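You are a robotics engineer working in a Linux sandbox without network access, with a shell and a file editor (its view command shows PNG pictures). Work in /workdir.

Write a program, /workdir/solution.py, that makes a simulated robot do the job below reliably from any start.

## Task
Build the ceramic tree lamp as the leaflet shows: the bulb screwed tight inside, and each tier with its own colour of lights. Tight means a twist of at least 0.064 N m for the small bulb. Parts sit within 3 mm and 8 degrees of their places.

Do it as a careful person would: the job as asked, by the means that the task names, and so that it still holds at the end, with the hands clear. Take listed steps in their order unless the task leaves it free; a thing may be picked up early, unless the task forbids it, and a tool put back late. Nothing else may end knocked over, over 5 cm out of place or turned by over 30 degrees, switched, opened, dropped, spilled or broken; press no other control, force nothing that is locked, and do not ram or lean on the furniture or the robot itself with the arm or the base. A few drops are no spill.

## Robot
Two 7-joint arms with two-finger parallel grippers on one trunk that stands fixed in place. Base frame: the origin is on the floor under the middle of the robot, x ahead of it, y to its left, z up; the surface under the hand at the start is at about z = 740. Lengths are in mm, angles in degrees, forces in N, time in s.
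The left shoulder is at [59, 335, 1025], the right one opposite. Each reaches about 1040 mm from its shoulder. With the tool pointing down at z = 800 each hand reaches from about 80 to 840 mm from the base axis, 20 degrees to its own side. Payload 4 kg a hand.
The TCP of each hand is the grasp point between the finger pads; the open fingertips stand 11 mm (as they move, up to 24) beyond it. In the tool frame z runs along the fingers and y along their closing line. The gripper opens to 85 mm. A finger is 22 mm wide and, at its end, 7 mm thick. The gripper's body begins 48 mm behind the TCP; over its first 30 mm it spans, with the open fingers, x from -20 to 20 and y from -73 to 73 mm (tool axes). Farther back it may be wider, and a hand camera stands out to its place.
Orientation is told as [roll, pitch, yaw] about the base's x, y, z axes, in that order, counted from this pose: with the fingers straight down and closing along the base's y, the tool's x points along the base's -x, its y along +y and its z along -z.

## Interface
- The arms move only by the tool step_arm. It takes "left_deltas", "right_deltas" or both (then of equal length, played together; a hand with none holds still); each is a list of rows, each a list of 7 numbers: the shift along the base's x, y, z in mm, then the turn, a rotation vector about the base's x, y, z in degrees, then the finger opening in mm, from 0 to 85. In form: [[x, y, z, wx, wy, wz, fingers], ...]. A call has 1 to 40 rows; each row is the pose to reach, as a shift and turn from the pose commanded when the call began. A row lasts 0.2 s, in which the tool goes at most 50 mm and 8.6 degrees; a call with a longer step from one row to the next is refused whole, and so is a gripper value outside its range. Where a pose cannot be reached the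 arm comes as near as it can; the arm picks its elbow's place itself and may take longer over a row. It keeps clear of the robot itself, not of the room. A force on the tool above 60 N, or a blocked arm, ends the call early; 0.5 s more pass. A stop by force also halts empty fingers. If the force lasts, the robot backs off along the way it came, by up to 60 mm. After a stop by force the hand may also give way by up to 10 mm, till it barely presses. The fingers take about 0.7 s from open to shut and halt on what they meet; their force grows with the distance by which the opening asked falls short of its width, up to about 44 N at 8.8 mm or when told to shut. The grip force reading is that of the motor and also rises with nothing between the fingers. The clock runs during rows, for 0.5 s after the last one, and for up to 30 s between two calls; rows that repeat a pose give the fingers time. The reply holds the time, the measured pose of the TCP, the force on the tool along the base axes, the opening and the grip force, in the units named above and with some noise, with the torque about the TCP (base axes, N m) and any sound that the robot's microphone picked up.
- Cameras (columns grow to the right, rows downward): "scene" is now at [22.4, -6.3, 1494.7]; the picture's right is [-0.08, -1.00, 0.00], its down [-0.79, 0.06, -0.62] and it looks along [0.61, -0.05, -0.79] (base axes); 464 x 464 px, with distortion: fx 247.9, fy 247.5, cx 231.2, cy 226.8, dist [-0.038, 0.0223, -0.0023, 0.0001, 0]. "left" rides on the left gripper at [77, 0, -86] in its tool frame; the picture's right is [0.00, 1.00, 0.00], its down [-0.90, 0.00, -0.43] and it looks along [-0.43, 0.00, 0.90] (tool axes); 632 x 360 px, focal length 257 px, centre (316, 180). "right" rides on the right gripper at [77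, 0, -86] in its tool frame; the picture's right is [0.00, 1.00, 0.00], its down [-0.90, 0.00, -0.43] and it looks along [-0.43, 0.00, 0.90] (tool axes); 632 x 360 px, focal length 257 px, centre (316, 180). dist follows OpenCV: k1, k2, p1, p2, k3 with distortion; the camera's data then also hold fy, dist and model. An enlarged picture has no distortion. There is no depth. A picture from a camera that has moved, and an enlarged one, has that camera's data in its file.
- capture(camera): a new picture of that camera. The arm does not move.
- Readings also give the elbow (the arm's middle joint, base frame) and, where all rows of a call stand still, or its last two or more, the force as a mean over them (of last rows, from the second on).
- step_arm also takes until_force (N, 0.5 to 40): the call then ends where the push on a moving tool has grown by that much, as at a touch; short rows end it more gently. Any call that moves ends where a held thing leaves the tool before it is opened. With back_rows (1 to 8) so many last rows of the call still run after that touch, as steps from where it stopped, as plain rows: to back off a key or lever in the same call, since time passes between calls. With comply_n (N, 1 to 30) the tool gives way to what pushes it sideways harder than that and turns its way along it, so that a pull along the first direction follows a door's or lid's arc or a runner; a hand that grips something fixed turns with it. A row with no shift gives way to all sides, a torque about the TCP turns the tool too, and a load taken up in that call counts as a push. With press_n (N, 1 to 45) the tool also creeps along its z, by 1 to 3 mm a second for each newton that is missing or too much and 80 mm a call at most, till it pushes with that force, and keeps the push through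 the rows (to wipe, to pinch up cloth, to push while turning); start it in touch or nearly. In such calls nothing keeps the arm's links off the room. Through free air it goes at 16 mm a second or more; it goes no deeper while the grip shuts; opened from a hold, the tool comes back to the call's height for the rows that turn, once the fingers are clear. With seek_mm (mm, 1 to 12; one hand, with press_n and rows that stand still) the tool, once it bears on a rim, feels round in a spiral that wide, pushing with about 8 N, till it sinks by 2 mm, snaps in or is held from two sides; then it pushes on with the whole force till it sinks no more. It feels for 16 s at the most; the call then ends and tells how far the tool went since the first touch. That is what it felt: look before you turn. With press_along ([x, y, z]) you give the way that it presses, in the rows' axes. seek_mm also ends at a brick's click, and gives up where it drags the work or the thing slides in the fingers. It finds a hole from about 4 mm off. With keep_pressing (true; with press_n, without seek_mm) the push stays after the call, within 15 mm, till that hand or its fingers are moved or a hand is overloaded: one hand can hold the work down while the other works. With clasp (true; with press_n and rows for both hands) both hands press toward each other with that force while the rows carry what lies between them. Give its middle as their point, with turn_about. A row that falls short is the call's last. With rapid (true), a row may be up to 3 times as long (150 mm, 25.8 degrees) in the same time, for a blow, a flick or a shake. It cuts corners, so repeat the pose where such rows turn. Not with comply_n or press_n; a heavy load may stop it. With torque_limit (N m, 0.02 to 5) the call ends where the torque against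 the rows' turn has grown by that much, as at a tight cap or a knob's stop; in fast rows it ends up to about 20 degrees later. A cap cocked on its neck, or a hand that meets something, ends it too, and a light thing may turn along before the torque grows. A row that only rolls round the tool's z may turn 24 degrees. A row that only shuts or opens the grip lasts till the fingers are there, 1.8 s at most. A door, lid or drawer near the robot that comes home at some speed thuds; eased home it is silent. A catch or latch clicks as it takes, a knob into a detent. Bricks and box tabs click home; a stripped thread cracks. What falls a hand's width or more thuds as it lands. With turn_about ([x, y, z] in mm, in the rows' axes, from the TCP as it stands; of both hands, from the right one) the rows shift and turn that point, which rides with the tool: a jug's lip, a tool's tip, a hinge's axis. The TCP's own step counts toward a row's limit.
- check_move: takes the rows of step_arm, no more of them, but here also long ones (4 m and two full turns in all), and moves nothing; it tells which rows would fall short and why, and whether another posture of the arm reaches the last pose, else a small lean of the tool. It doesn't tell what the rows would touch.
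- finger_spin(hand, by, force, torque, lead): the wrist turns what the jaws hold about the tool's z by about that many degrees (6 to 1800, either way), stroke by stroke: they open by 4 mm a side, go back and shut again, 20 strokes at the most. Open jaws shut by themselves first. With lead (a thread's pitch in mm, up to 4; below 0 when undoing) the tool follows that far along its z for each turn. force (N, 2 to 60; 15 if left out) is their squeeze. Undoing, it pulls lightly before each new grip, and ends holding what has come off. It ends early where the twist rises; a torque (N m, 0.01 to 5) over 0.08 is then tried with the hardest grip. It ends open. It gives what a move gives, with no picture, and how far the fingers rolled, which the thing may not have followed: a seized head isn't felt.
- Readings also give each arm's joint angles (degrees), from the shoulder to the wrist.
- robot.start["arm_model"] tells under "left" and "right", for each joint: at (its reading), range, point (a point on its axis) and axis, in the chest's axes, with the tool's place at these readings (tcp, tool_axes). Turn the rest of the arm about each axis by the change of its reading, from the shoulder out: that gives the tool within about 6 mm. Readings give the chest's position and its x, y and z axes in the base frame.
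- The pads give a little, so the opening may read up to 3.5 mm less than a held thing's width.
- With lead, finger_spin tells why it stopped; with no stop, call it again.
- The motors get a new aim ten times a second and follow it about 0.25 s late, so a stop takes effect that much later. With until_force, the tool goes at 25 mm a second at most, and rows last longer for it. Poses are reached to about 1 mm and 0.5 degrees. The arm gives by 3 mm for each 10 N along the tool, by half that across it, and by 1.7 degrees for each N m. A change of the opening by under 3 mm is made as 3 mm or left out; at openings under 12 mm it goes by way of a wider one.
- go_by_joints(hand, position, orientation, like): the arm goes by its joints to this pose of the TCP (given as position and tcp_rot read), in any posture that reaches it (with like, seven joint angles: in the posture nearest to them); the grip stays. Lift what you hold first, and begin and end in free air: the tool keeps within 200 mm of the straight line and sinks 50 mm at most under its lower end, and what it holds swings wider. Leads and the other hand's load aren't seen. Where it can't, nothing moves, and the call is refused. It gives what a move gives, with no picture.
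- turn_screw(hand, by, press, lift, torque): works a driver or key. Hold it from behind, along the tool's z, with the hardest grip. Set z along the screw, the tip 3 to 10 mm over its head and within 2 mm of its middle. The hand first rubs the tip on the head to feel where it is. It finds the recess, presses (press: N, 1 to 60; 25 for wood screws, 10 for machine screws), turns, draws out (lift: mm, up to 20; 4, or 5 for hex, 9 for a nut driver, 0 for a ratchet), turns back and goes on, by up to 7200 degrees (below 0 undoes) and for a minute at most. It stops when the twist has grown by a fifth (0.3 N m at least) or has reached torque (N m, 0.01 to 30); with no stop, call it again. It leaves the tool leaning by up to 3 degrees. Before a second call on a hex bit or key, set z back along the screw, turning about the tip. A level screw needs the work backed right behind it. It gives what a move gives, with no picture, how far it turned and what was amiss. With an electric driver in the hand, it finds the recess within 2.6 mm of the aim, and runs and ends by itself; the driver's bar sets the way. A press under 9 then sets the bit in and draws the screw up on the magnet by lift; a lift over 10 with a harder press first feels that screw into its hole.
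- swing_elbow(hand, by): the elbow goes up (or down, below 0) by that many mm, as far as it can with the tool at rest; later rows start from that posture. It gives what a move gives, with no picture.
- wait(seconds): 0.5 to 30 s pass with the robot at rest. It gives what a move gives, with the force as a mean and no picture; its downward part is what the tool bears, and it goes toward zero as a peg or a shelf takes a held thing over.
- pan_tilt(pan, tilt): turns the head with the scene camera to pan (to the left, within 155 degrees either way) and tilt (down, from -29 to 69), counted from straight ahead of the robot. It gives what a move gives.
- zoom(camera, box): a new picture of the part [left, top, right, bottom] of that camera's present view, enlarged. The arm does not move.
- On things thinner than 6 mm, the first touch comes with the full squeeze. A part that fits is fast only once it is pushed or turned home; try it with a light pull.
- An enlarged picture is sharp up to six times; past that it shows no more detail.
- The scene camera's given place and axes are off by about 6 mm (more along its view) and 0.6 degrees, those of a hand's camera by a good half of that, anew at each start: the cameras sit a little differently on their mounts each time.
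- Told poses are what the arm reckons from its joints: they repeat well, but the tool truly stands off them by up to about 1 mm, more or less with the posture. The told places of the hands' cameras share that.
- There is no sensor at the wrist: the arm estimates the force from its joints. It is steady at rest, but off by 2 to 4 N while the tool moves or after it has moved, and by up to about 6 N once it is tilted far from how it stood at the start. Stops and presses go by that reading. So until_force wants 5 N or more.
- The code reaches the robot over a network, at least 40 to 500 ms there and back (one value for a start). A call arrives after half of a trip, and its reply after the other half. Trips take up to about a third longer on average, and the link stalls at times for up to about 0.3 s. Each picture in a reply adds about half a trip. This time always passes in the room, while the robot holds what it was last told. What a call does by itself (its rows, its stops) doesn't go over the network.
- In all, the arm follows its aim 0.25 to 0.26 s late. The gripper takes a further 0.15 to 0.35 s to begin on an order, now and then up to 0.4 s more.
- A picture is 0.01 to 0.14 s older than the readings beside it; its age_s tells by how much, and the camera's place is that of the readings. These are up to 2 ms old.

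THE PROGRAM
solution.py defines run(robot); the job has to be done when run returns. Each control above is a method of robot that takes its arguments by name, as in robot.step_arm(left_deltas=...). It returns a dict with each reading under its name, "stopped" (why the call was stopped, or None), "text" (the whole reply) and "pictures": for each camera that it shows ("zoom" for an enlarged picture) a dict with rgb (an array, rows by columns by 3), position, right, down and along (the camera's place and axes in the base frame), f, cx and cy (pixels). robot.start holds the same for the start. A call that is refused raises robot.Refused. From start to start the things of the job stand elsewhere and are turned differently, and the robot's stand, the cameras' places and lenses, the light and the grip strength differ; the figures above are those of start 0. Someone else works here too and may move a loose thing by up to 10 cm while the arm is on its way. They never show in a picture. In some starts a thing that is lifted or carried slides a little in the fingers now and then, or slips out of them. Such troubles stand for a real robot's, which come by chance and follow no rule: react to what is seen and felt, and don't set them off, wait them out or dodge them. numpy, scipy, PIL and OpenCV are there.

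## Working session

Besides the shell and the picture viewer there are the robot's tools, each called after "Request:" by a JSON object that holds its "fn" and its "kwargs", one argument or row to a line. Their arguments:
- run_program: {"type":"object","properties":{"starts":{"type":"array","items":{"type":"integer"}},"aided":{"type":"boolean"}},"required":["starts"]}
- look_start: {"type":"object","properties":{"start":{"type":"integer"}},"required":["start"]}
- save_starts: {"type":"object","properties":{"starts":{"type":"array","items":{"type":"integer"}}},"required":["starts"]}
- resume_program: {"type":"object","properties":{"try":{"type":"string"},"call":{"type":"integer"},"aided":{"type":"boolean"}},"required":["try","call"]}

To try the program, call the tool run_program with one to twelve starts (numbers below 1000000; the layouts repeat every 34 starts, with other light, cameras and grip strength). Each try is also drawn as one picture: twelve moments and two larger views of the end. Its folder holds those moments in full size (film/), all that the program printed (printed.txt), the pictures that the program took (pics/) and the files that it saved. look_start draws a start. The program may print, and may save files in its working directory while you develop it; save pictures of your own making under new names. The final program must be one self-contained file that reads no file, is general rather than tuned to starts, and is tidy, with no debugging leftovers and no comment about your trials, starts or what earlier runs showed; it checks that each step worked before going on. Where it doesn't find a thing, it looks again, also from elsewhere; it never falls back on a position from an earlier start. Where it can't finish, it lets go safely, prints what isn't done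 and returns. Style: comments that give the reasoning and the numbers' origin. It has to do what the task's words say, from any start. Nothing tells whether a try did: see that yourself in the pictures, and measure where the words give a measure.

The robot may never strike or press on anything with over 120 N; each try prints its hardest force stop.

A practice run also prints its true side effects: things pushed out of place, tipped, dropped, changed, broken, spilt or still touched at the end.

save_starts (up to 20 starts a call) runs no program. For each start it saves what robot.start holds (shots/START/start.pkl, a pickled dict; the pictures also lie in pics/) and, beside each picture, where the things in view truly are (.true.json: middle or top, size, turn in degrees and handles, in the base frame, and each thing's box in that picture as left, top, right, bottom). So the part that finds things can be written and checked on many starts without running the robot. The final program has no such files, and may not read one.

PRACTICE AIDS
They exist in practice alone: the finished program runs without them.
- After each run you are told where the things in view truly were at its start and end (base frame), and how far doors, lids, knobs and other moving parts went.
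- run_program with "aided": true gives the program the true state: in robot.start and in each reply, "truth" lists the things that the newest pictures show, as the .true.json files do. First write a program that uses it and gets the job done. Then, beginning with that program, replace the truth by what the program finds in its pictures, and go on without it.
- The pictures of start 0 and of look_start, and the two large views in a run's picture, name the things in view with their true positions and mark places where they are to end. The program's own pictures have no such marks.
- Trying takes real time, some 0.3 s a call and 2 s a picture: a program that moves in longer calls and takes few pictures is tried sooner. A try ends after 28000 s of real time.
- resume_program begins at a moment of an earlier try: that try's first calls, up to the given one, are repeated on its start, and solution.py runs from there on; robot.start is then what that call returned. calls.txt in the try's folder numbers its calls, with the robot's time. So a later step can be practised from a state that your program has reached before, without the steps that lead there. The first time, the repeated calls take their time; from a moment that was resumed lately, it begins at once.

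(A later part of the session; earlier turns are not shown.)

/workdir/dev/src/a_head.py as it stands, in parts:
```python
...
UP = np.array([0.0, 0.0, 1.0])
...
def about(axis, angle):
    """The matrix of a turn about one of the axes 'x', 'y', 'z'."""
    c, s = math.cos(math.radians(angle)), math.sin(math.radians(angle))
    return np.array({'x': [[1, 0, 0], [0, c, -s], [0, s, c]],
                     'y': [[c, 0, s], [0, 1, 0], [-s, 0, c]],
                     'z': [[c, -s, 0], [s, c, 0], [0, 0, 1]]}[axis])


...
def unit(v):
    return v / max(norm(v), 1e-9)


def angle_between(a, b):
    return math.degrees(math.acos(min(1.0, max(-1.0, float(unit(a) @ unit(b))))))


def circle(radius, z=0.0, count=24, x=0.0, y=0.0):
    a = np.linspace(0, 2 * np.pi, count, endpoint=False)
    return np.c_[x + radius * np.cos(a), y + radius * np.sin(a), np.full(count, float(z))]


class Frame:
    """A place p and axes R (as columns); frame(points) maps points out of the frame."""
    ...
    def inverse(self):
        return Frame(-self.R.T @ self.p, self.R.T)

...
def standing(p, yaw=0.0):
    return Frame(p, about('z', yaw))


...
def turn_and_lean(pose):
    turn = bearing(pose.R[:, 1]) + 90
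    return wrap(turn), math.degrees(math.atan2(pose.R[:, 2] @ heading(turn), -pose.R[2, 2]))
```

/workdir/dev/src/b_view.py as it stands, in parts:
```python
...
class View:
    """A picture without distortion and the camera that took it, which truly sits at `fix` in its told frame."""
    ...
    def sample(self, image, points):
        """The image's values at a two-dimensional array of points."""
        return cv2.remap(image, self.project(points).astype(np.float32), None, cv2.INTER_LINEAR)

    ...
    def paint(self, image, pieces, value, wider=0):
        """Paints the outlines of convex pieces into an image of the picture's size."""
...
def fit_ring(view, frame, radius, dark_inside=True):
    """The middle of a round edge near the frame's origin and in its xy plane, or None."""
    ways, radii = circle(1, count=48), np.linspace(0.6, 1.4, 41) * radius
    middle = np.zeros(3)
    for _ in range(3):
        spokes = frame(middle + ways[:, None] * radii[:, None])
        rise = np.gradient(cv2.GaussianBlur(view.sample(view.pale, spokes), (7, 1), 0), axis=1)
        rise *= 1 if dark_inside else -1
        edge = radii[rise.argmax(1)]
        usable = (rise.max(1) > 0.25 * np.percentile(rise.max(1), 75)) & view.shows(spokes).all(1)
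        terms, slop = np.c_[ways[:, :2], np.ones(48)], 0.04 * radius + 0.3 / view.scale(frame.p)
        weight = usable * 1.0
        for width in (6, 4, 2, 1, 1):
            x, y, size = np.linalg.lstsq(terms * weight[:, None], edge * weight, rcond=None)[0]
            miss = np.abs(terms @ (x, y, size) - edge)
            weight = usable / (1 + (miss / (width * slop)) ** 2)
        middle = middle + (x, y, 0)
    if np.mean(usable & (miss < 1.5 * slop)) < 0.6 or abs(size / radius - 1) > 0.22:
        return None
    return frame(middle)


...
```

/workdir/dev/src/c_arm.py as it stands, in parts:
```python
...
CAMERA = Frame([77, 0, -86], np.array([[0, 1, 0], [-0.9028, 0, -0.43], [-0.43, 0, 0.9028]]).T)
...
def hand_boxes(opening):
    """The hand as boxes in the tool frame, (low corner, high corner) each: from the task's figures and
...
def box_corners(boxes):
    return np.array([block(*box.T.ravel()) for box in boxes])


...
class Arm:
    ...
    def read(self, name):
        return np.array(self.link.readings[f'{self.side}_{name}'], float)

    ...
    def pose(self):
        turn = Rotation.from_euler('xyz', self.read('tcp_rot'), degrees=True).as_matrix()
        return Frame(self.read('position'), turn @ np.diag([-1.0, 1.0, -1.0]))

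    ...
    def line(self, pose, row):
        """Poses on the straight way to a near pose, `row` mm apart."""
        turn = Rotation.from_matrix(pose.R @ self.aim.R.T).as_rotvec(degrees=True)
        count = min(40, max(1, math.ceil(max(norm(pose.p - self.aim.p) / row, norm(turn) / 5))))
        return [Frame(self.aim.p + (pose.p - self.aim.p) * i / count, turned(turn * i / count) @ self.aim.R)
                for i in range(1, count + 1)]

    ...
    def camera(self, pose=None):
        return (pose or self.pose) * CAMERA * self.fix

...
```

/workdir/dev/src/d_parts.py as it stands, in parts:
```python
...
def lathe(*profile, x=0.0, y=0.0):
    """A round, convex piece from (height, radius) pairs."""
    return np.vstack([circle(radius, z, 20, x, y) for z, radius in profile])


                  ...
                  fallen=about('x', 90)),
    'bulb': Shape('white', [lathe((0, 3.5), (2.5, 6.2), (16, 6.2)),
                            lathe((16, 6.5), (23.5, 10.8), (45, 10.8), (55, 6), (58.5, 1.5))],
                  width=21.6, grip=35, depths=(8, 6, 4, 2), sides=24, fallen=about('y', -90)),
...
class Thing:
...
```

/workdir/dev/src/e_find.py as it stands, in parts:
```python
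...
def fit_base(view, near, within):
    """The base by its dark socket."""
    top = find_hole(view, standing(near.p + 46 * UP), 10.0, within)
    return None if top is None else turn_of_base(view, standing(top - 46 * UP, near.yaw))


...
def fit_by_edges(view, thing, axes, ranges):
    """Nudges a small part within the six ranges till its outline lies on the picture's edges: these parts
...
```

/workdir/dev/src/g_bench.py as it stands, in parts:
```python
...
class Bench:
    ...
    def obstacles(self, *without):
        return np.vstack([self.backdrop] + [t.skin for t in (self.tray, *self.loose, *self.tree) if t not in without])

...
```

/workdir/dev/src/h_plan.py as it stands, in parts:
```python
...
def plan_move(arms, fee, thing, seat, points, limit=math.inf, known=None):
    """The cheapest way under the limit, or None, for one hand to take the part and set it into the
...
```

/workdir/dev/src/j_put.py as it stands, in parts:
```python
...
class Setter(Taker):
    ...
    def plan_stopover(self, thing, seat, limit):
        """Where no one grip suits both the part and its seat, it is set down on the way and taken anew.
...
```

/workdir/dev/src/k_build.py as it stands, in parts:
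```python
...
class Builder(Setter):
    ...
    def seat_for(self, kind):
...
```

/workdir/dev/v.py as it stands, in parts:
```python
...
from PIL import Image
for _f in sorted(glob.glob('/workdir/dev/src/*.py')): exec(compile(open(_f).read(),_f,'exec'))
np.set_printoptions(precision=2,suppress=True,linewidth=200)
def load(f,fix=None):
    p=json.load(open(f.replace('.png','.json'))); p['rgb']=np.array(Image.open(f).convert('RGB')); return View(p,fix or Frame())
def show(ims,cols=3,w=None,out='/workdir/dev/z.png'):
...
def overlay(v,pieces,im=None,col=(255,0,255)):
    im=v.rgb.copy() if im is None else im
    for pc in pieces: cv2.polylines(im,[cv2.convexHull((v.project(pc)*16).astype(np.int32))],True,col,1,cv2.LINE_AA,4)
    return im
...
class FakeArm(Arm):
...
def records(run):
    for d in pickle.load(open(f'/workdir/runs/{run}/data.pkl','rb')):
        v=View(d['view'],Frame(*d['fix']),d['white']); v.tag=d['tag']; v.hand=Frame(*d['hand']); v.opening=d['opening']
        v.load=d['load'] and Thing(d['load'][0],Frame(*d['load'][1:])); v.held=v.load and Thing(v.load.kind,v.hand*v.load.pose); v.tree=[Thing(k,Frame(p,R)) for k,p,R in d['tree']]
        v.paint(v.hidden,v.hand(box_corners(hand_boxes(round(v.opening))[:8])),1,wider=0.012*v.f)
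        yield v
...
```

Request:
{"fn": "run_program", "kwargs": {
  "starts": [3,9]
}}

```text
start 3: the program ran to its end; ended at 952 s after 487 calls; force stops 0; side effects: lamp blue is still touched; picture: runs/022_start3/film.png
truly, at the start (base frame, mm): lamp base middle [715.0, -133.0, 763.0], turned -142.0 degrees; large tree tier middle [859.0, 0.0, 770.0], turned 25.0 degrees; red twist light middle [477.0, -42.0, 758.0], turned -88.0 degrees; red twist light middle [602.0, 93.0, 758.0], turned -167.0 degrees; red twist light middle [512.0, 3.0, 758.0], turned -106.0 degrees; red twist light middle [654.0, 156.0, 758.0], turned 10.0 degrees; medium tree tier middle [594.0, -248.0, 769.0], turned -141.0 degrees; yellow twist light middle [540.0, 20.0, 758.0], turned -53.0 degrees; yellow twist light middle [651.0, -42.0, 758.0], turned 141.0 degrees; yellow twist light middle [411.0, -89.0, 758.0], turned 109.0 degrees; yellow twist light middle [747.0, 123.0, 758.0], turned 158.0 degrees; small tree tier middle [407.0, -225.0, 768.0], turned -47.0 degrees; blue twist light middle [715.0, 144.0, 758.0], turned -122.0 degrees; blue twist light middle [395.0, -141.0, 758.0], turned 51.0 degrees; blue twist light middle [744.0, 223.0, 758.0], turned 12.0 degrees; blue twist light middle [528.0, -107.0, 765.0], turned -135.0 degrees
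truly, at the end (base frame, mm): lamp base middle [714.0, -134.0, 763.0], turned -156.0 degrees; large tree tier middle [714.0, -133.0, 804.0], turned -66.0 degrees; red twist light middle [686.0, -69.0, 801.0], turned -88.0 degrees; red twist light middle [742.0, -197.0, 801.0], turned 178.0 degrees; red twist light middle [650.0, -161.0, 801.0], turned -91.0 degrees; red twist light middle [778.0, -105.0, 801.0], turned -5.0 degrees; medium tree tier middle [714.0, -132.0, 851.0], turned -66.0 degrees; yellow twist light middle [695.0, -180.0, 849.0], turned -115.0 degrees; yellow twist light middle [733.0, -84.0, 849.0], turned -97.0 degrees; yellow twist light middle [666.0, -114.0, 849.0], turned 94.0 degrees; yellow twist light middle [762.0, -151.0, 849.0], turned 100.0 degrees; small tree tier middle [714.0, -132.0, 896.0], turned 24.0 degrees; blue twist light middle [208.0, -594.0, 1059.0], turned 135.0 degrees; blue twist light middle [681.0, -147.0, 895.0], turned 52.0 degrees; blue twist light middle [699.0, -99.0, 895.0], turned 33.0 degrees; blue twist light middle [747.0, -117.0, 895.0], turned -166.0 degrees

start 9: the program ran to its end; ended at 167 s after 104 calls; force stops 0; side effects: lamp bulb is still touched; picture: runs/022_start9/film.png
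truly, at the start (base frame, mm): lamp base middle [605.0, -112.0, 763.0], turned -130.0 degrees; large tree tier middle [776.0, -4.0, 770.0], turned -140.0 degrees; red twist light middle [654.0, 146.0, 758.0], turned -139.0 degrees; red twist light middle [631.0, -253.0, 758.0], turned 46.0 degrees; red twist light middle [395.0, -200.0, 758.0], turned -83.0 degrees; medium tree tier middle [506.0, -254.0, 769.0], turned -134.0 degrees; yellow twist light middle [442.0, 6.0, 758.0], turned 162.0 degrees; yellow twist light middle [477.0, 39.0, 758.0], turned -104.0 degrees; yellow twist light middle [383.0, -40.0, 758.0], turned -44.0 degrees; yellow twist light middle [828.0, 94.0, 758.0], turned 140.0 degrees; small tree tier middle [374.0, -302.0, 768.0], turned -131.0 degrees; blue twist light middle [668.0, 216.0, 758.0], turned -59.0 degrees; blue twist light middle [507.0, 80.0, 758.0], turned -29.0 degrees; tree tip middle [710.0, 121.0, 761.0], turned -145.0 degrees; star middle [403.0, -130.0, 774.0], turned -135.0 degrees; small bulb middle [750.0, -164.0, 751.0], turned -135.0 degrees
truly, at the end (base frame, mm): lamp base middle [605.0, -112.0, 763.0], turned -130.0 degrees; large tree tier middle [776.0, -4.0, 770.0], turned -140.0 degrees; red twist light middle [654.0, 146.0, 758.0], turned -139.0 degrees; red twist light middle [631.0, -253.0, 758.0], turned 46.0 degrees; red twist light middle [395.0, -200.0, 758.0], turned -83.0 degrees; red twist light middle [318.0, -172.0, 758.0], turned -105.0 degrees; medium tree tier middle [506.0, -254.0, 769.0], turned -134.0 degrees; yellow twist light middle [442.0, 6.0, 758.0], turned 162.0 degrees; yellow twist light middle [477.0, 39.0, 758.0], turned -104.0 degrees; yellow twist light middle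 [383.0, -40.0, 758.0], turned -44.0 degrees; yellow twist light middle [828.0, 94.0, 758.0], turned 140.0 degrees; small tree tier middle [374.0, -302.0, 768.0], turned -131.0 degrees; blue twist light middle [668.0, 216.0, 758.0], turned -59.0 degrees; blue twist light middle [507.0, 80.0, 758.0], turned -29.0 degrees; blue twist light middle [337.0, -208.0, 758.0], turned -12.0 degrees; blue twist light middle [346.0, -152.0, 758.0], turned 28.0 degrees
```

```bash
cd /workdir; cut -c1-260 runs/022_start3/log.txt; echo; cut -c1-260 runs/022_start9/log.txt
```

```text
calibration right [-3.7  1.9  3.9  0.  -0.1 -0.   1.3  5.2  0.8 -0. ] [588.2 -14.7 758.8] 59 0.10289675955387524
   58 ready (red yellow blue) (bulb) 19
   66   #0 base [714.8 -131.9 740.0] 38.44
   72 switch 128.44
   72 take bulb left 9.77 [-68.5 24.0] [695.6 217.9 769.5] 21.60 16.00
calibration left [-2.   0.1 -0.5 -0.  -0.1 -0.   1.8  2.   0.1 -0. ] [588.6 -15.2 758.1] 59 0.07489894102020027
  111   #1 wide
  111   #2 close (0.86 True) [-1.7 -0.7 0.0] -0.36
  117   #3 gripped 0.50 [1.4 -0.3 0.0] [0.0 0.0 0.0] 22.00
  119 put bulb [714.8 -131.9 777.0] [89.9 -66.0]
  129   #4 hover 0.53 [0.0 -0.3 0.5] [0.0 0.0 0.0] 22.00
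  129   #5 mouth [0.5 -0.5 0.0]
  136   feel [0.0 0.0 0.0] None 1.30 [-0.3 -2.4 6.2] 22.00
  188   spin right_position: [715.0, -132.4, 827.2] | right_tcp_rot: [0.4, -0.1, -162.8] | right_ft_force: [-1.4, -1.6, 1.1] | right_mean force: [-1.4, -1.68, 1.14] | right_wrist_torque: [0.2, -0.25, -0.03] | right_grip_width: 32.0 | right_grasp_force: 0.0 | f
  220   spin right_position: [714.5, -133.0, 824.4] | right_tcp_rot: [0.7, 0.0, -163.1] | right_ft_force: [-0.1, -1.1, -0.2] | right_mean force: [-0.21, -0.94, -0.29] | right_wrist_torque: [0.13, -0.03, 0.02] | right_grip_width: 32.0 | right_grasp_force: 0.0 |
  246   spin right_position: [713.8, -133.7, 823.1] | right_tcp_rot: [0.6, 0.4, -169.7] | right_ft_force: [-0.7, -0.2, 1.0] | right_mean force: [-0.76, -0.25, 1.08] | right_wrist_torque: [-0.03, -0.16, -0.04] | right_grip_width: 32.0 | right_grasp_force: 0.0 |
  257   spin right_position: [713.6, -133.6, 823.3] | right_tcp_rot: [0.4, 0.4, -175.2] | right_ft_force: [-0.7, -1.2, 1.0] | right_mean force: [-0.71, -1.22, 1.03] | right_wrist_torque: [0.29, -0.09, 0.01] | right_grip_width: 32.0 | right_grasp_force: 0.0 | f
  263   #6 base2 [715.3 -132.4 740.0] 23.65
  263 take large tier right 4.67 [24.8 32.0] [851.3 -2.9 812.1] 40 16.00
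  267   #7 wide
  267   #8 close (0.91 True) [-1.2 -0.2 0.0] -0.05
  275   #9 gripped 4 [-0.6 0.2 0.1] [0.0 0.0 -0.1] 40.00
  277 put large tier [715.3 -132.4 774.0] [-66.3 32.2]
  284   #10 hover 4 [-0.3 -0.7 1.1] [-0.3 0.2 0.0] 40.00
  290   feel [0.0 0.0 0.0] stopped in row 10 (right hand) 8.81 [-1.9 1.2 -0.9] 40.00
  294   feel [0.0 0.0 0.0] stopped in row 4 (right hand): 10.51 [-2.5 1.9 -2.0] 40.00
  299   feel [1.6 0.0 0.0] stopped in row 8 (right hand): 11.81 [-1.3 1.9 -0.8] 40.00
  303   feel [0.8 1.4 0.0] stopped in row 7 (right hand): 11.21 [-1.1 1.9 -0.1] 40.00
  307   feel [-0.8 1.4 0.0] stopped in row 9 (right hand): 9.91 [-1.9 1.6 -1.1] 40.00
  313   feel [-1.6 0.0 0.0] stopped in row 15 (right hand) 1.21 [-0.9 1.6 -0.5] 40.00
  320   #11 seated 4 [-1.8 -0.1 1.0] 0.02 [-1.8 -0.1 0.0] -0.04
  320 take red light right 1.03 [-30.0 0.0] [602.3 94.6 780.2] 12.40 16.00
  329   #12 wide
  329   #13 close (0.93 True) [-0.1 -0.2 0.0] 0.00
  337   #14 gripped 0.59 [-0.7 1.4 0.0] [0.0 0.0 0.0] 12.40
  340 put red light [741.5 -196.7 783.0] [-44.7 0.2]
  346   #15 hover 0.68 [0.2 0.1 -0.2] [0.0 -0.5 0.0] 12.40
  346   #16 mouth [-0.4 0.6 0.0]
  354   #17 deep None [0.9 0.4 0.6] [0.8 -0.5 1.0]
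  358   #18 placed 0.93 0.74 [0.7 -0.2 0.0] False
  358 take red light right 1.21 [-45.0 0.0] [477.6 -41.7 780.2] 12.40 16.00
  372   #19 wide
  372   #20 close (0.94 True) [0.0 -0.3 0.0] 0.00
  380   #21 gripped 0.57 [0.4 1.6 0.0] [0.0 -0.5 0.0] 12.00
  381 put red light [685.4 -68.4 783.0] [-44.7 -0.3]
  385   #22 hover 0.63 [-0.0 0.1 -0.3] [0.0 0.0 0.0] 12.00
  385   #23 mouth [-0.5 -0.2 0.0]
  394   #24 deep None [0.8 0.3 1.3] [0.7 -0.2 2.3]
  399   #25 placed 0.95 0.69 [0.1 0.5 0.0] False
  399 take red light right 1.47 [-15.0 0.0] [512.0 4.7 780.2] 12.40 16.00
  404   #26 wide
  404   #27 close (0.93 True) [0.2 -0.2 0.0] 0.00
  411   #28 gripped 0.64 [-0.2 0.9 0.0] [0.0 0.0 0.0] 12.80
  413 put red light [649.3 -160.6 783.0] [0.1 0.1]
  417   #29 hover 0.85 [0.0 0.2 0.2] [0.0 0.0 0.0] 12.80
  417   #30 mouth [-0.3 -0.4 0.0]
  425   #31 deep None [0.4 0.3 1.0] [-0.6 0.5 1.7]
  430   #32 placed 0.96 0.65 [0.8 0.5 0.0] False
  430 take red light right 5.07 [30.0 16.0] [649.0 154.6 777.5] 12.40 16.00
  438   #33 wide
  438   #34 close (0.94 True) [-0.3 0.1 0.0] 0.00
  445   #35 gripped 0.55 [-0.5 -0.1 0.0] [0.0 0.0 0.0] 12.40
  447 put red light [777.6 -104.5 783.0] [15.0 16.0]
  451   #36 hover 0.76 [-0.0 0.5 1.7] [0.0 0.0 0.0] 12.40
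  451   #37 mouth [0.4 -0.2 0.0]
  459   #38 deep None [0.5 0.4 1.6] [-0.6 -0.9 3.0]
  464   #39 placed 0.90 0.62 [0.6 0.5 0.0] False
  464 take medium tier right 0.84 [38.5 0.0] [594.9 -247.2 811.8] 31 16.00
  468   #40 wide
  468   #41 close (0.86 True) [-0.8 0.2 0.0] -0.19
  475   #42 gripped 2 [-0.8 0.5 0.0] [0.0 -0.2 0.3] 32.00
  477 put medium tier [713.5 -132.5 822.0] [113.6 -0.2]
  482   #43 hover 2 [0.3 -0.2 0.4] [-0.1 -0.3 -0.1] 32.00
  489   feel [0.0 0.0 0.0] stopped in row 18 (right hand) 0.92 [-1.3 0.8 1.8] 32.00
  495   #44 seated 4 [1.0 0.9 1.2] 0.10 [1.0 1.1 0.0] 0.13
  495 take yellow light right 1.09 [0.0 0.0] [409.0 -87.5 778.2] 12.40 16.00
  505   #45 wide
  505   #46 close (0.94 True) [-0.0 -0.0 0.0] 0.00
  511   #47 gripped 0.67 [-0.1 0.4 0.0] [0.0 -0.5 0.0] 12.80
  513 put yellow light [666.0 -112.6 831.3] [-15.1 -0.5]
  517   #48 hover 0.81 [0.0 0.0 0.0] [0.0 0.0 0.0] 12.80
  517   #49 mouth [-0.3 -0.0 0.0]
  526   #50 deep None [0.0 0.1 1.0] [-0.7 0.3 2.4]
  530   #51 placed 0.95 0.55 [1.1 -0.2 0.0] False
  530 take yellow light right 1.25 [-45.0 0.0] [539.3 22.0 778.2] 12.40 16.00
  538   #52 wide
  538   #53 close (0.95 True) [0.3 -0.3 0.0] 0.00
  546   #54 gripped 0.69 [-0.2 0.4 0.0] [0.0 -0.5 -0.0] 12.80
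  548 put yellow light [695.7 -179.9 831.3] [-105.1 -0.6]
  553   #55 hover 0.79 [-0.0 -0.2 -0.1] [0.0 0.0 0.0] 12.80
  553   #56 mouth [-0.8 -0.5 0.0]
  561   #57 deep None [0.1 0.6 0.6] [-0.4 -0.3 2.1]
  566   #58 placed 0.95 0.73 [0.1 0.3 0.0] False
  566 take yellow light right 3.16 [135.0 -8.0] [650.6 -39.2 778.0] 12.40 16.00
  585   #59 wide
  585   #60 close (0.94 True) [-0.6 0.7 0.0] 0.00
  591   #61 gripped 0.61 [-0.4 -0.1 0.0] [0.0 0.0 0.0] 12.80
  593 put yellow light [733.3 -82.9 831.3] [-105.3 -7.8]
  605   #62 hover 0.82 [0.0 0.1 0.4] [0.0 0.0 0.0] 12.80
  605   #63 mouth [0.3 -1.1 0.0]
  614   #64 deep None [0.4 0.5 1.1] [-1.2 -0.6 0.2]
  618   #65 placed 0.97 0.57 [0.1 0.5 0.0] False
  618 stopover; direct None
  618 take yellow light left 3.38 [15.0 8.0] [744.3 123.1 781.5] 12.40 16.00
  643   #66 wide
  643   #67 close (0.95 True) [-0.2 -0.3 0.0] 0.00
  649   #68 gripped 0.55 [-0.1 -0.7 0.0] [0.0 0.0 0.0] 11.60
  651 put yellow light [558.2 -15.3 747.1] [15.1 7.8]
  656   #69 hover 0.77 [0.0 -0.2 0.1] [0.0 0.0 0.0] 11.60
  656   #70 mouth [0.1 -0.1 0.0]
  663   feel [0.0 0.0 0.0] stopped in row 18 (left hand): -0.18 [1.0 -0.9 0.1] 11.60
  666 take yellow light right 4.33 [45.1 8.0] [556.1 -17.6 788.6] 12.40 16.00
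  684   #71 wide
  684   #72 close (0.88 True) [-0.1 -0.4 0.0] 0.00
  691   #73 gripped 0.68 [-1.2 0.6 0.0] [-0.0 0.5 -0.0] 12.40
  692 put yellow light [763.0 -150.2 831.3] [-15.3 8.3]
  698   #74 hover 0.73 [0.2 0.3 1.0] [0.0 -0.5 -0.0] 12.40
  698   #75 mouth [-1.0 -2.1 0.0]
  706   #76 deep None [0.2 1.2 1.3] [-0.9 0.0 0.7]
  711   #77 placed 0.93 0.67 [-0.2 1.3 0.0] False
  711 take small tier right 1.22 [-46.7 8.0] [405.7 -222.5 810.3] 20 16.00
  717   #78 wide
  717   #79 close (0.82 True) [0.1 0.2 0.0] 0.06
  723   #80 gripped 4 [-0.1 1.2 -0.0] [0.0 -0.1 -0.2] 20.00
  725 put small tier [714.5 -131.4 868.0] [23.6 8.1]
  731   #81 hover 4 [1.0 0.3 -0.5] [0.1 -0.8 -0.0] 20.00
  738   feel [0.0 0.0 0.0] stopped in row 18 (right hand) -0.10 [-0.8 -0.4 0.9] 20.00
  744   #82 seated 4 [0.0 0.5 0.0] 0.17 [0.0 0.5 0.0] 0.05
  744 take blue light right 1.76 [30.0 0.0] [393.0 -141.0 778.2] 12.40 16.00
  755   #83 wide
  755   #84 close (0.88 True) [-0.2 -0.2 0.0] 0.00
  762   #85 gripped 0.70 [-0.4 1.0 0.0] [0.0 0.0 0.0] 12.80
  764 put blue light [681.6 -145.4 878.3] [29.7 -0.1]
  770   #86 hover 0.80 [-0.0 0.2 -0.4] [0.0 0.0 0.0] 12.80
  770   #87 mouth [0.2 -0.1 0.0]
  778   #88 deep None [-0.2 -0.1 1.0] [-3.7 -1.0 1.0]
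  782   #89 placed 0.90 0.59 [-0.1 -0.2 0.0] False
  782 take blue light right 3.64 [45.0 8.0] [524.8 -108.9 788.5] 12.40 16.00
  797   #90 wide
  797   #91 close (0.78 True) [0.1 -0.1 0.0] 0.00
  803   #92 gripped 0.78 [-0.8 0.3 0.0] [0.0 0.0 0.0] 12.80
  805 put blue light [747.5 -116.4 878.3] [14.8 7.8]
Trying again: the right arm has no free way.
  805 TROUBLE right_position: [525.0, -108.3, 818.8] | right_tcp_rot: [0.2, 7.7, -135.2] | right_ft_force: [-0.3, 0.7, 0.0] | right_wrist_torque: [-0.04, -0.09, -0.09] | right_grip_width: 12.8 | right_grasp_force: 33.7 | right joints allow a turn about the too
  807 put blue light [747.5 -116.4 878.3] [14.8 7.8]
Trying again: the right arm has no free way.
  807 TROUBLE right_position: [525.6, -108.4, 833.5] | right_tcp_rot: [0.2, 7.8, -135.2] | right_ft_force: [-0.4, -0.2, -0.9] | right_wrist_torque: [0.17, -0.13, -0.11] | right_grip_width: 12.8 | right_grasp_force: 33.4 | right joints allow a turn about the to
  809 put blue light [747.5 -116.4 878.3] [14.8 7.8]
Trying again: the right arm has no free way.
  809 TROUBLE right_position: [525.2, -107.6, 848.8] | right_tcp_rot: [0.2, 7.8, -135.2] | right_ft_force: [-0.2, -1.2, -1.0] | right_wrist_torque: [0.19, -0.04, -0.09] | right_grip_width: 12.8 | right_grasp_force: 33.3 | right joints allow a turn about the to
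  811 put blue light [747.5 -116.4 878.3] [14.8 7.8]
  816   #93 hover 0.71 [-0.0 0.5 0.0] [0.0 0.0 0.0] 12.80
  816   #94 mouth [0.2 -0.2 0.0]
  824   #95 deep None [-0.3 0.5 1.5] [-0.8 -0.7 0.9]
  829   #96 placed 0.92 0.66 [0.3 0.4 0.0] False
  829 take blue light left 5.30 [90.0 -24.0] [744.0 232.1 776.5] 12.40 16.00
  850   #97 wide
  850   #98 close (0.93 True) [0.0 0.3 0.0] 0.00
  861   #99 gripped 0.77 [-0.3 0.4 0.0] [-0.0 0.5 -0.0] 12.80
  863 put blue light [700.0 -97.9 878.3] [104.8 -23.7]
  868   #100 hover 0.70 [0.0 0.0 -0.1] [0.0 0.0 0.0] 12.80
  868   #101 mouth [-0.1 0.3 0.0]
  877   #102 deep None [-0.3 -0.5 0.7] [1.4 -2.2 0.6]
  881   #103 placed 0.96 0.59 [-0.6 -0.2 0.0] False
  881 take blue light right 8.87 [45.0 24.0] [709.0 138.1 778.4] 12.40 16.00
  927   #104 wide
  927   #105 close (0.83 True) [-0.0 -0.2 0.0] 0.00
  934   #106 gripped 0.65 [0.3 0.7 0.0] [-0.0 -3.0 -0.0] 12.40
Trying again: the blue light does not reach its place in this grip.
  935 TROUBLE right_position: [708.9, 139.2, 807.9] | right_tcp_rot: [-0.1, 23.9, -135.3] | right_ft_force: [-0.7, -0.2, -3.0] | right_wrist_torque: [0.29, -0.22, -0.02] | right_grip_width: 12.4 | right_grasp_force: 33.8 | right joints allow a turn about the t
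Trying again: the blue light does not reach its place in this grip.
  937 TROUBLE right_position: [708.7, 138.6, 823.1] | right_tcp_rot: [0.0, 23.8, -135.3] | right_ft_force: [-1.8, -0.4, -1.6] | right_wrist_torque: [0.18, -0.33, -0.07] | right_grip_width: 12.4 | right_grasp_force: 34.4 | right joints allow a turn about the to
Trying again: the blue light does not reach its place in this grip.
  938 TROUBLE right_position: [708.6, 139.1, 837.8] | right_tcp_rot: [0.0, 23.8, -135.3] | right_ft_force: [-0.6, -0.6, -1.2] | right_wrist_torque: [0.08, -0.23, 0.07] | right_grip_width: 12.4 | right_grasp_force: 33.6 | right joints allow a turn about the too
Trying again: the blue light does not reach its place in this grip.
  940 TROUBLE right_position: [708.6, 138.4, 853.9] | right_tcp_rot: [0.0, 23.8, -135.3] | right_ft_force: [-0.4, -0.5, -0.6] | right_wrist_torque: [0.13, -0.19, -0.04] | right_grip_width: 12.4 | right_grasp_force: 33.8 | right joints allow a turn about the to
Trying again: the blue light does not reach its place in this grip.
  942 TROUBLE right_position: [708.4, 138.9, 867.4] | right_tcp_rot: [0.0, 23.8, -135.3] | right_ft_force: [-1.8, -0.7, 0.0] | right_wrist_torque: [0.13, -0.41, -0.05] | right_grip_width: 12.4 | right_grasp_force: 33.5 | right joints allow a turn about the too
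Given up: the blue light does not reach its place in this grip.  Not done: ['blue', 'tip', 'star']
  943 END real 536.63 cpu 155.14
  951   #107 end

calibration right [-3.3 -4.   1.8 -0.3  0.2  0.1  2.7  0.4  0.8 -0. ] [517.8 -15.9 758.8] 63 0.08904517913535212
   55 ready (red yellow blue) (bulb) 19
   64   #0 base [604.5 -112.0 740.0] -40.17
   71 switch 139.83
   71 stopover; direct None
   71 take bulb right 4.84 [48.5 8.0] [757.1 -163.7 771.0] 21.60 16.00
   99   #1 wide
   99   #2 close (0.83 True) [-6.4 1.9 0.0] -2.33
  105   #3 gripped 0.54 [2.4 -0.7 0.0] [0.0 0.0 0.0] 22.00
  107 put bulb [534.3 -373.5 750.8] [45.0 7.9]
  111   #4 hover 0.61 [0.0 -0.1 0.5] [-0.0 -0.5 0.0] 22.00
  118   feel [0.0 0.0 0.0] stopped in row 18 (right hand) 0.88 [-0.6 -0.6 0.4] 22.00
  120 take bulb right 7.53 [45.0 -24.0] [564.9 -342.9 769.5] 21.60 16.00
  125   #5 wide
  125   #6 close (0.93 True) [-3.7 -2.1 0.0] -0.39
  131   #7 gripped 0.54 [2.6 0.7 1.2] [-0.0 2.0 0.0] 21.10
  133 put bulb [604.5 -112.0 777.0] [-59.8 68.1]
  142   #8 hover 0.46 [0.3 -0.0 1.7] [0.0 -0.5 -0.0] 21.10
  142   #9 mouth None
Trying again: the right hand finds no place to look from.
  142 TROUBLE 2.59 times; it has an f, cx and cy of its own
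  144 put bulb [604.5 -112.0 777.0] [-59.8 67.6]
  146   #10 hover 0.80 [-0.0 -0.1 1.4] [0.0 0.0 0.0] 21.10
  146   #11 mouth None
Trying again: the right hand finds no place to look from.
  146 TROUBLE 2.59 times; it has an f, cx and cy of its own
  147 put bulb [604.5 -112.0 777.0] [-59.8 67.6]
  150   #12 hover 0.79 [0.0 -0.1 0.5] [0.0 0.0 0.0] 21.10
  150   #13 mouth None
Trying again: the right hand finds no place to look from.
  150 TROUBLE 2.55 times; it has an f, cx and cy of its own
  151 put bulb [604.5 -112.0 777.0] [-59.8 67.6]
  153   #14 hover 0.79 [0.0 0.1 -0.1] [0.0 0.0 0.0] 21.10
  153   #15 mouth None
Trying again: the right hand finds no place to look from.
  153 TROUBLE 2.53 times; it has an f, cx and cy of its own
  155 put bulb [604.5 -112.0 777.0] [-59.8 67.6]
  157   #16 hover 0.79 [0.0 -0.1 -0.1] [0.0 0.0 0.0] 21.10
  157   #17 mouth None
Trying again: the right hand finds no place to look from.
  157 TROUBLE 2.54 times; it has an f, cx and cy of its own
  158 put bulb [604.5 -112.0 777.0] [-59.8 67.6]
  160   #18 hover 0.79 [0.0 0.0 0.2] [0.0 0.0 0.0] 21.10
  160   #19 mouth None
Given up: the right hand finds no place to look from.  Not done: ['bulb', 'large', 'red', 'red', 'red', 'red', 'medium', 'yellow', 'yellow', 'yellow', 'yellow', 'small', 'blue', 'blue', 'blue', 'blue', 'tip', 'star']
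  160 END real 102.01 cpu 35.09
  166   #20 end
```

```bash
cd /workdir/dev; cat >> v.py <<'E'
def unpack(t): return t and Thing(t[0],Frame(t[1],t[2]))
def recs(run,which=None):
    D=pickle.load(open(f'/workdir/runs/{run}/recs.pkl','rb'))
    for d in D['recs']:
        if which is not None and d['n'] not in which and d['tag'] not in which: continue
        v=View(dict(d['view'],rgb=np.array(Image.open(f"/workdir/runs/{run}/rec/{d['n']}.jpg"))),white=d['white']); v.camera=Frame(*d['camera'])
        v.n,v.tag,v.info,v.opening,v.side,v.run=d['n'],d['tag'],d['info'],d['opening'],d['side'],run
        v.things=[unpack(t) for t in d['things']]; v.load=unpack(d['load'])
        B=Builder.__new__(Builder); B.arms=[FakeArm('left'),FakeArm('right')]; B.failures=[]; B.busy=None
        B.tree,B.loose,B.tray=[unpack(t) for t in d['tree']],[unpack(t) for t in d['loose']],unpack(d['tray'])
        for k in ('leaflet','backdrop','table','centre','colours','switch'): setattr(B,k,D[k])
        v.B=B
        if d['hand']:
            v.hand=Frame(*d['hand']); v.paint(v.hidden,v.hand(box_corners(hand_boxes(round(v.opening))[:8])),1,wider=0.012*v.f)
            v.arm=B.busy=B.arms[d['side']=='right']; v.arm.aim=v.hand; v.arm.load=v.load; v.arm.grip=0 if v.load else v.opening; v.arm.fix=(v.hand*CAMERA).inverse()*v.camera
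        yield v
def rec(*a): pass
def say(*a): print(*a)
def drawn(v,things=None):
    im=overlay(v,[p for t in (v.things if things is None else things) for p in t.pieces if (t.middle-v.camera.p)@v.camera.R[:,2]>40])
    cv2.putText(im,f'{v.run} #{v.n} {v.tag}',(4,16),0,.55,(255,255,255),2); cv2.putText(im,f'{v.run} #{v.n} {v.tag}',(4,16),0,.55,(0,0,0)); return im
E
cat > sr.py <<'E'
# sr.py cols w run n n n [run n n ...] : recorded views with overlays -> z.png
from v import *
cols,w=int(sys.argv[1]),int(sys.argv[2]); ims=[]; run=None
for a in sys.argv[3:]:
    if '_start' in a: run=a
    else: ims+=[drawn(v) for v in recs(run,[int(a) if a.isdigit() else a])]
show(ims,cols,w)
E
python3 sr.py 3 520 022_start9 2 3 6 7 8 10 022_start3 3 4 6
```

```text
(no output)
```

View /workdir/dev/z.png

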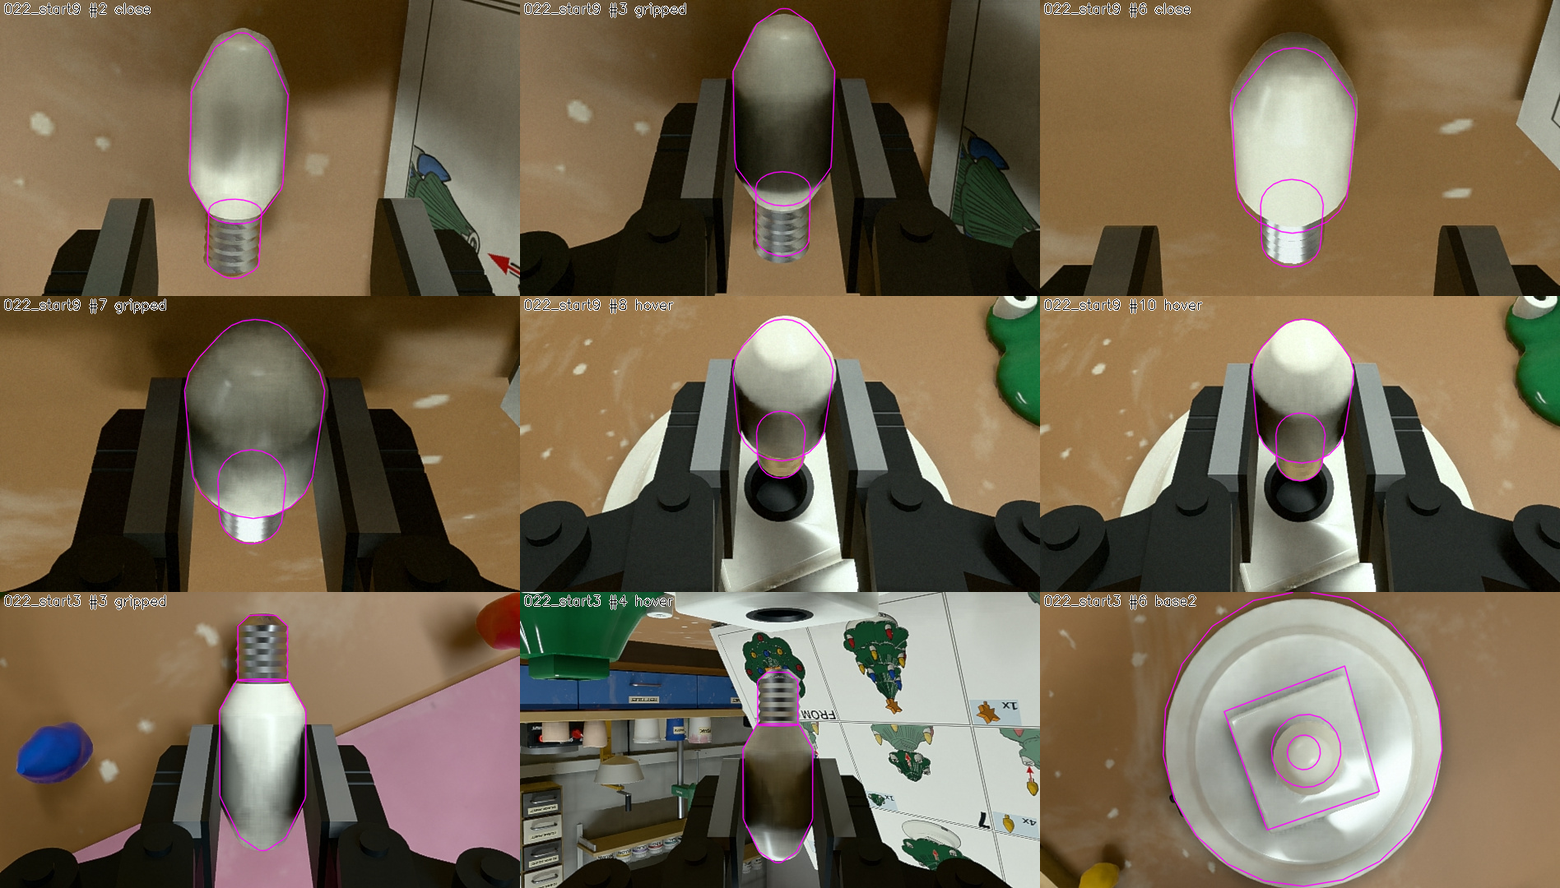

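```bash
cd /workdir/dev; cat > t23.py <<'E'
from v import *
ims=[]
for run,n in (('022_start9',2),('022_start9',3),('022_start3',2),('022_start3',3),('022_start3',4)):
    v=next(recs(run,[n])); t=v.things[0]
    # plane through the axis facing the camera
    z=t.pose.R[:,2]; y=unit(np.cross(z,v.camera.p-t.middle))
    a,b=np.meshgrid(np.arange(-14,14.01,.1),np.arange(66,-7,-.1))
    im=v.sample(v.rgb,t.pose.p+a[...,None]*y+b[...,None]*z)
    im=(255*(im/255.)**.6).astype(np.uint8)
    for k in range(0,61,5): cv2.line(im,(0,660-10*k),(20,660-10*k),(255,0,255)); cv2.putText(im,str(k),(0,655-10*k),0,.35,(255,0,255))
    for zz,r in ((0,3.5),(2.5,6.2),(16,6.2),(23.5,10.8),(45,10.8),(55,6),(58.5,1.5)):
        for s in (1,-1): cv2.circle(im,(int(140+s*10*r),int(660-10*zz)),2,(255,0,255))
    ims.append(im); print(angle_between(z,v.camera.p-t.middle))
show(ims,5)
v=next(recs('022_start3',[6])); b=v.things[0]
for r in (58,60.5,62): print(fit_ring(v,standing(b.pose(20*UP)),r,False))
E
python3 t23.py
```

```text
67.25170652461551
59.12145433447588
90.66156209535892
98.46119792233206
98.57961922284163
None
None
None
```

View /workdir/dev/z.png

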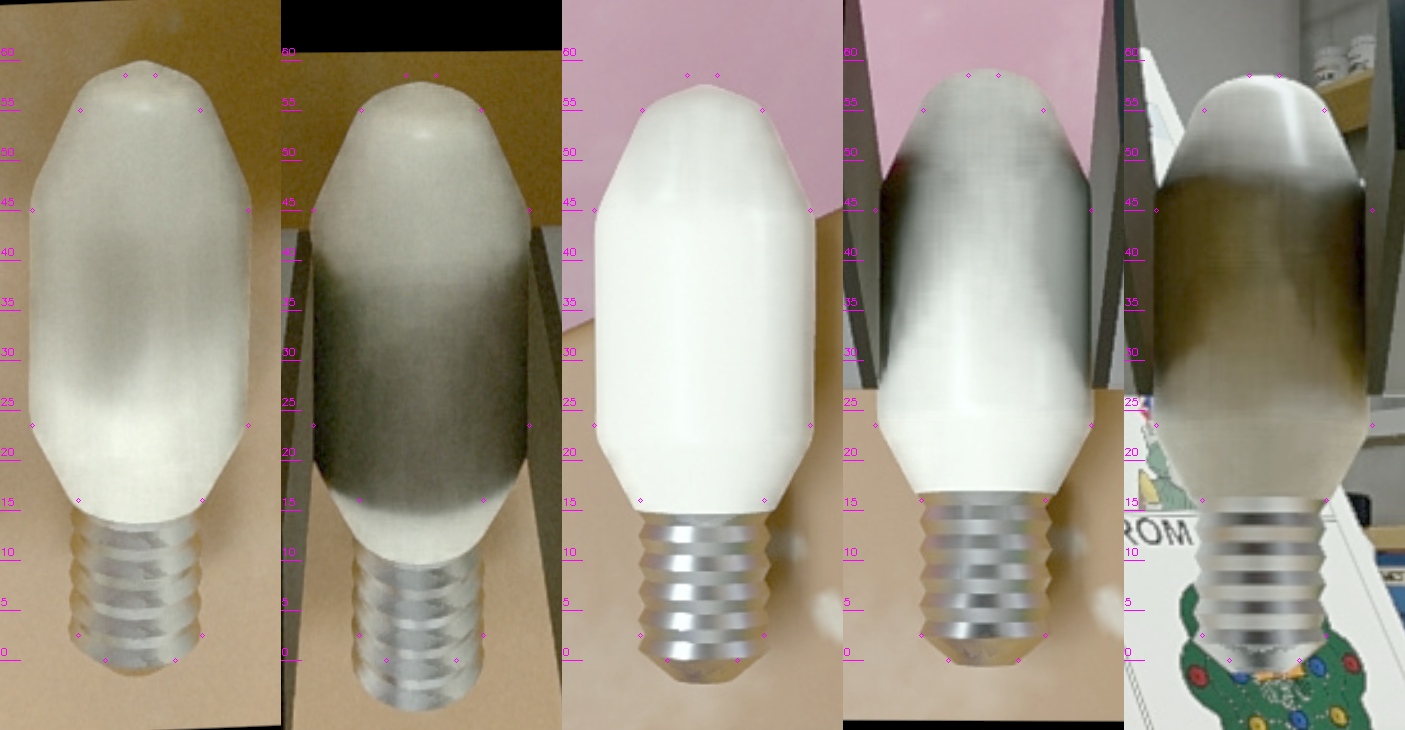

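```bash
cd /workdir/dev; cat > ed.py <<'E'
def sub(f,a,b,n=1):
    f='/workdir/dev/'+(f if '/' in f or f in ('dbg.py','v.py') else 'src/'+f); s=open(f).read(); assert s.count(a)==n,(f,a,s.count(a)); open(f,'w').write(s.replace(a,b))
def between(f,a,b,new):
    f='/workdir/dev/src/'+f; s=open(f).read(); assert s.count(a)==1,(a,s.count(a)); i=s.index(a); j=s.index(b,i+1) if b else len(s); open(f,'w').write(s[:i]+new+s[j:])
E
python3 - <<'E'
from ed import *
sub('d_parts.py',"""[lathe((0, 3.5), (2.5, 6.2), (16, 6.2)),
                            lathe((16, 6.5), (23.5, 10.8), (45, 10.8), (55, 6), (58.5, 1.5))]""","""[lathe((0, 3.3), (3, 6.3), (16.7, 6.3)),
                            lathe((16.7, 6.8), (24, 10.9), (45.5, 10.9), (56.4, 6.2), (59, 0.5))]""")
sub('b_view.py',"""    ways, radii = circle(1, count=48), np.linspace(0.6, 1.4, 41) * radius
""","""    span = min(0.4 * radius, 6)
    ways, radii = circle(1, count=48), radius + np.linspace(-span, span, 41)
""")
sub('b_view.py',"0.04 * radius + 0.3","0.1 * span + 0.3")
sub('b_view.py',"abs(size / radius - 1) > 0.22","abs(size - radius) > 0.55 * span")
E
cat > t24.py <<'E'
from v import *
ims=[]; Z=(0,0)
for run,n in (('022_start9',2),('022_start9',3),('022_start9',6),('022_start9',7),('022_start3',2),('022_start3',3)):
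    v=next(recs(run,[n])); t=v.things[0]
    axes=about('z',turn_and_lean(v.hand)[0])
    p,f=fit_by_edges(v,t,axes,[(-6,6),(-2.1,2.1),Z,Z,Z,(-4,4) if v.tag=='close' else Z]); print(run,n,axes.T@(p.p-t.pose.p),f,Thing('bulb',p).middle); ims.append(drawn(v,[Thing('bulb',p)]))
show(ims,3,520)
v=next(recs('022_start3',[6])); b=v.things[0]
print(fit_ring(v,standing(b.pose(20*UP)),60.5,False))
for run in ('022_start3','022_start9'):
    v=next(recs(run,[0])); b=v.things[0]; print(b.pose.p,fit_ring(v,standing(b.pose(20*UP)),60.5,False))
for s in (9,11,2,1):
    for v in records(f'020_start{s}'):
        if v.tag=='base':
            b=fit_base(v,v.tree[0].pose,25); print(b.p,fit_ring(v,standing(b(20*UP)),60.5,False))
E
python3 t24.py
```

```text
022_start9 2 [0.87 1.06 0.  ] 0.5759336502533848 [ 750.2  -163.78  750.8 ]
022_start9 3 [-1.05 -0.08  0.  ] 0.5737725343467209 [ 751.4 -164.2  750.8]
022_start9 6 [2.55 0.   0.  ] 0.580041818018692 [ 553.4  -353.13  750.8 ]
022_start9 7 [-0.53 -0.15  0.  ] 0.5614143797647878 [ 552.72 -353.07  750.99]
022_start3 2 [1.65 0.15 0.  ] 0.6632241827506253 [699.91 202.98 750.8 ]
022_start3 3 [0.3  0.22 0.  ] 0.6019045544952896 [699.71 202.83 750.8 ]
[ 713.19 -133.12  760.  ]
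[ 714.75 -131.94  740.  ] [ 714.76 -131.91  760.  ]
[ 604.55 -111.96  740.  ] [ 604.49 -112.1   760.  ]
[ 604.83 -111.81  740.  ] [ 604.68 -111.91  760.  ]
[467.75 266.9  740.  ] [467.63 266.81 760.  ]
[ 689.64 -187.11  740.  ] [ 689.68 -187.15  760.  ]
[ 720.84 -226.67  740.  ] [ 720.92 -226.68  760.  ]
```

```bash
cd /workdir/dev; cat > t25.py <<'E'
from v import *
import time,cProfile,pstats
v=next(recs('022_start3',[103])); B=v.B; v.arm.load=None
seat=B.seat_for('blue'); t=[t for t in B.loose if t.kind=='blue'][0]
print(len(B.obstacles()))
pr=cProfile.Profile(); pr.enable()
t0=time.time(); p=plan_move(B.arms,B.fee,t,seat,B.obstacles(t)); print(p.cost,time.time()-t0)
t0=time.time(); p=B.plan_stopover(t,seat,9); print(p and p[0].cost,time.time()-t0)
pr.disable(); pstats.Stats(pr).sort_stats('cumtime').print_stats(14)
E
python3 t25.py | cut -c1-150
```

```text
17514
8.865063493253633 4.219833850860596
1.3707132871068293 10.120606422424316
         5998895 function calls (5900359 primitive calls) in 14.340 seconds

   Ordered by: cumulative time
   List reduced from 143 to 14 due to restriction <14>

   ncalls  tottime  percall  cumtime  percall filename:lineno(function)
        3    0.184    0.061   14.336    4.779 /workdir/dev/src/h_plan.py:69(plan_move)
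     8885    0.064    0.000   11.599    0.001 /workdir/dev/src/h_plan.py:33(strain)
     8435    5.568    0.001   10.213    0.001 /workdir/dev/src/f_room.py:13(clearance)
        1    0.000    0.000   10.120   10.120 /workdir/dev/src/j_put.py:117(plan_stopover)
    71605    3.776    0.000    3.776    0.000 {method 'reduce' of 'numpy.ufunc' objects}
123321/24785    0.031    0.000    2.471    0.000 {built-in method builtins.min}
    41809    0.018    0.000    2.454    0.000 /workdir/dev/src/h_plan.py:35(<genexpr>)
    32924    0.204    0.000    2.436    0.000 /workdir/dev/src/c_arm.py:86(slack)
    16060    0.010    0.000    1.838    0.000 {method 'sum' of 'numpy.ndarray' objects}
     2616    0.015    0.000    1.788    0.001 /workdir/dev/src/h_plan.py:57(placing_cost)
   268832    0.191    0.000    1.087    0.000 /workdir/dev/src/a_head.py:53(norm)
```

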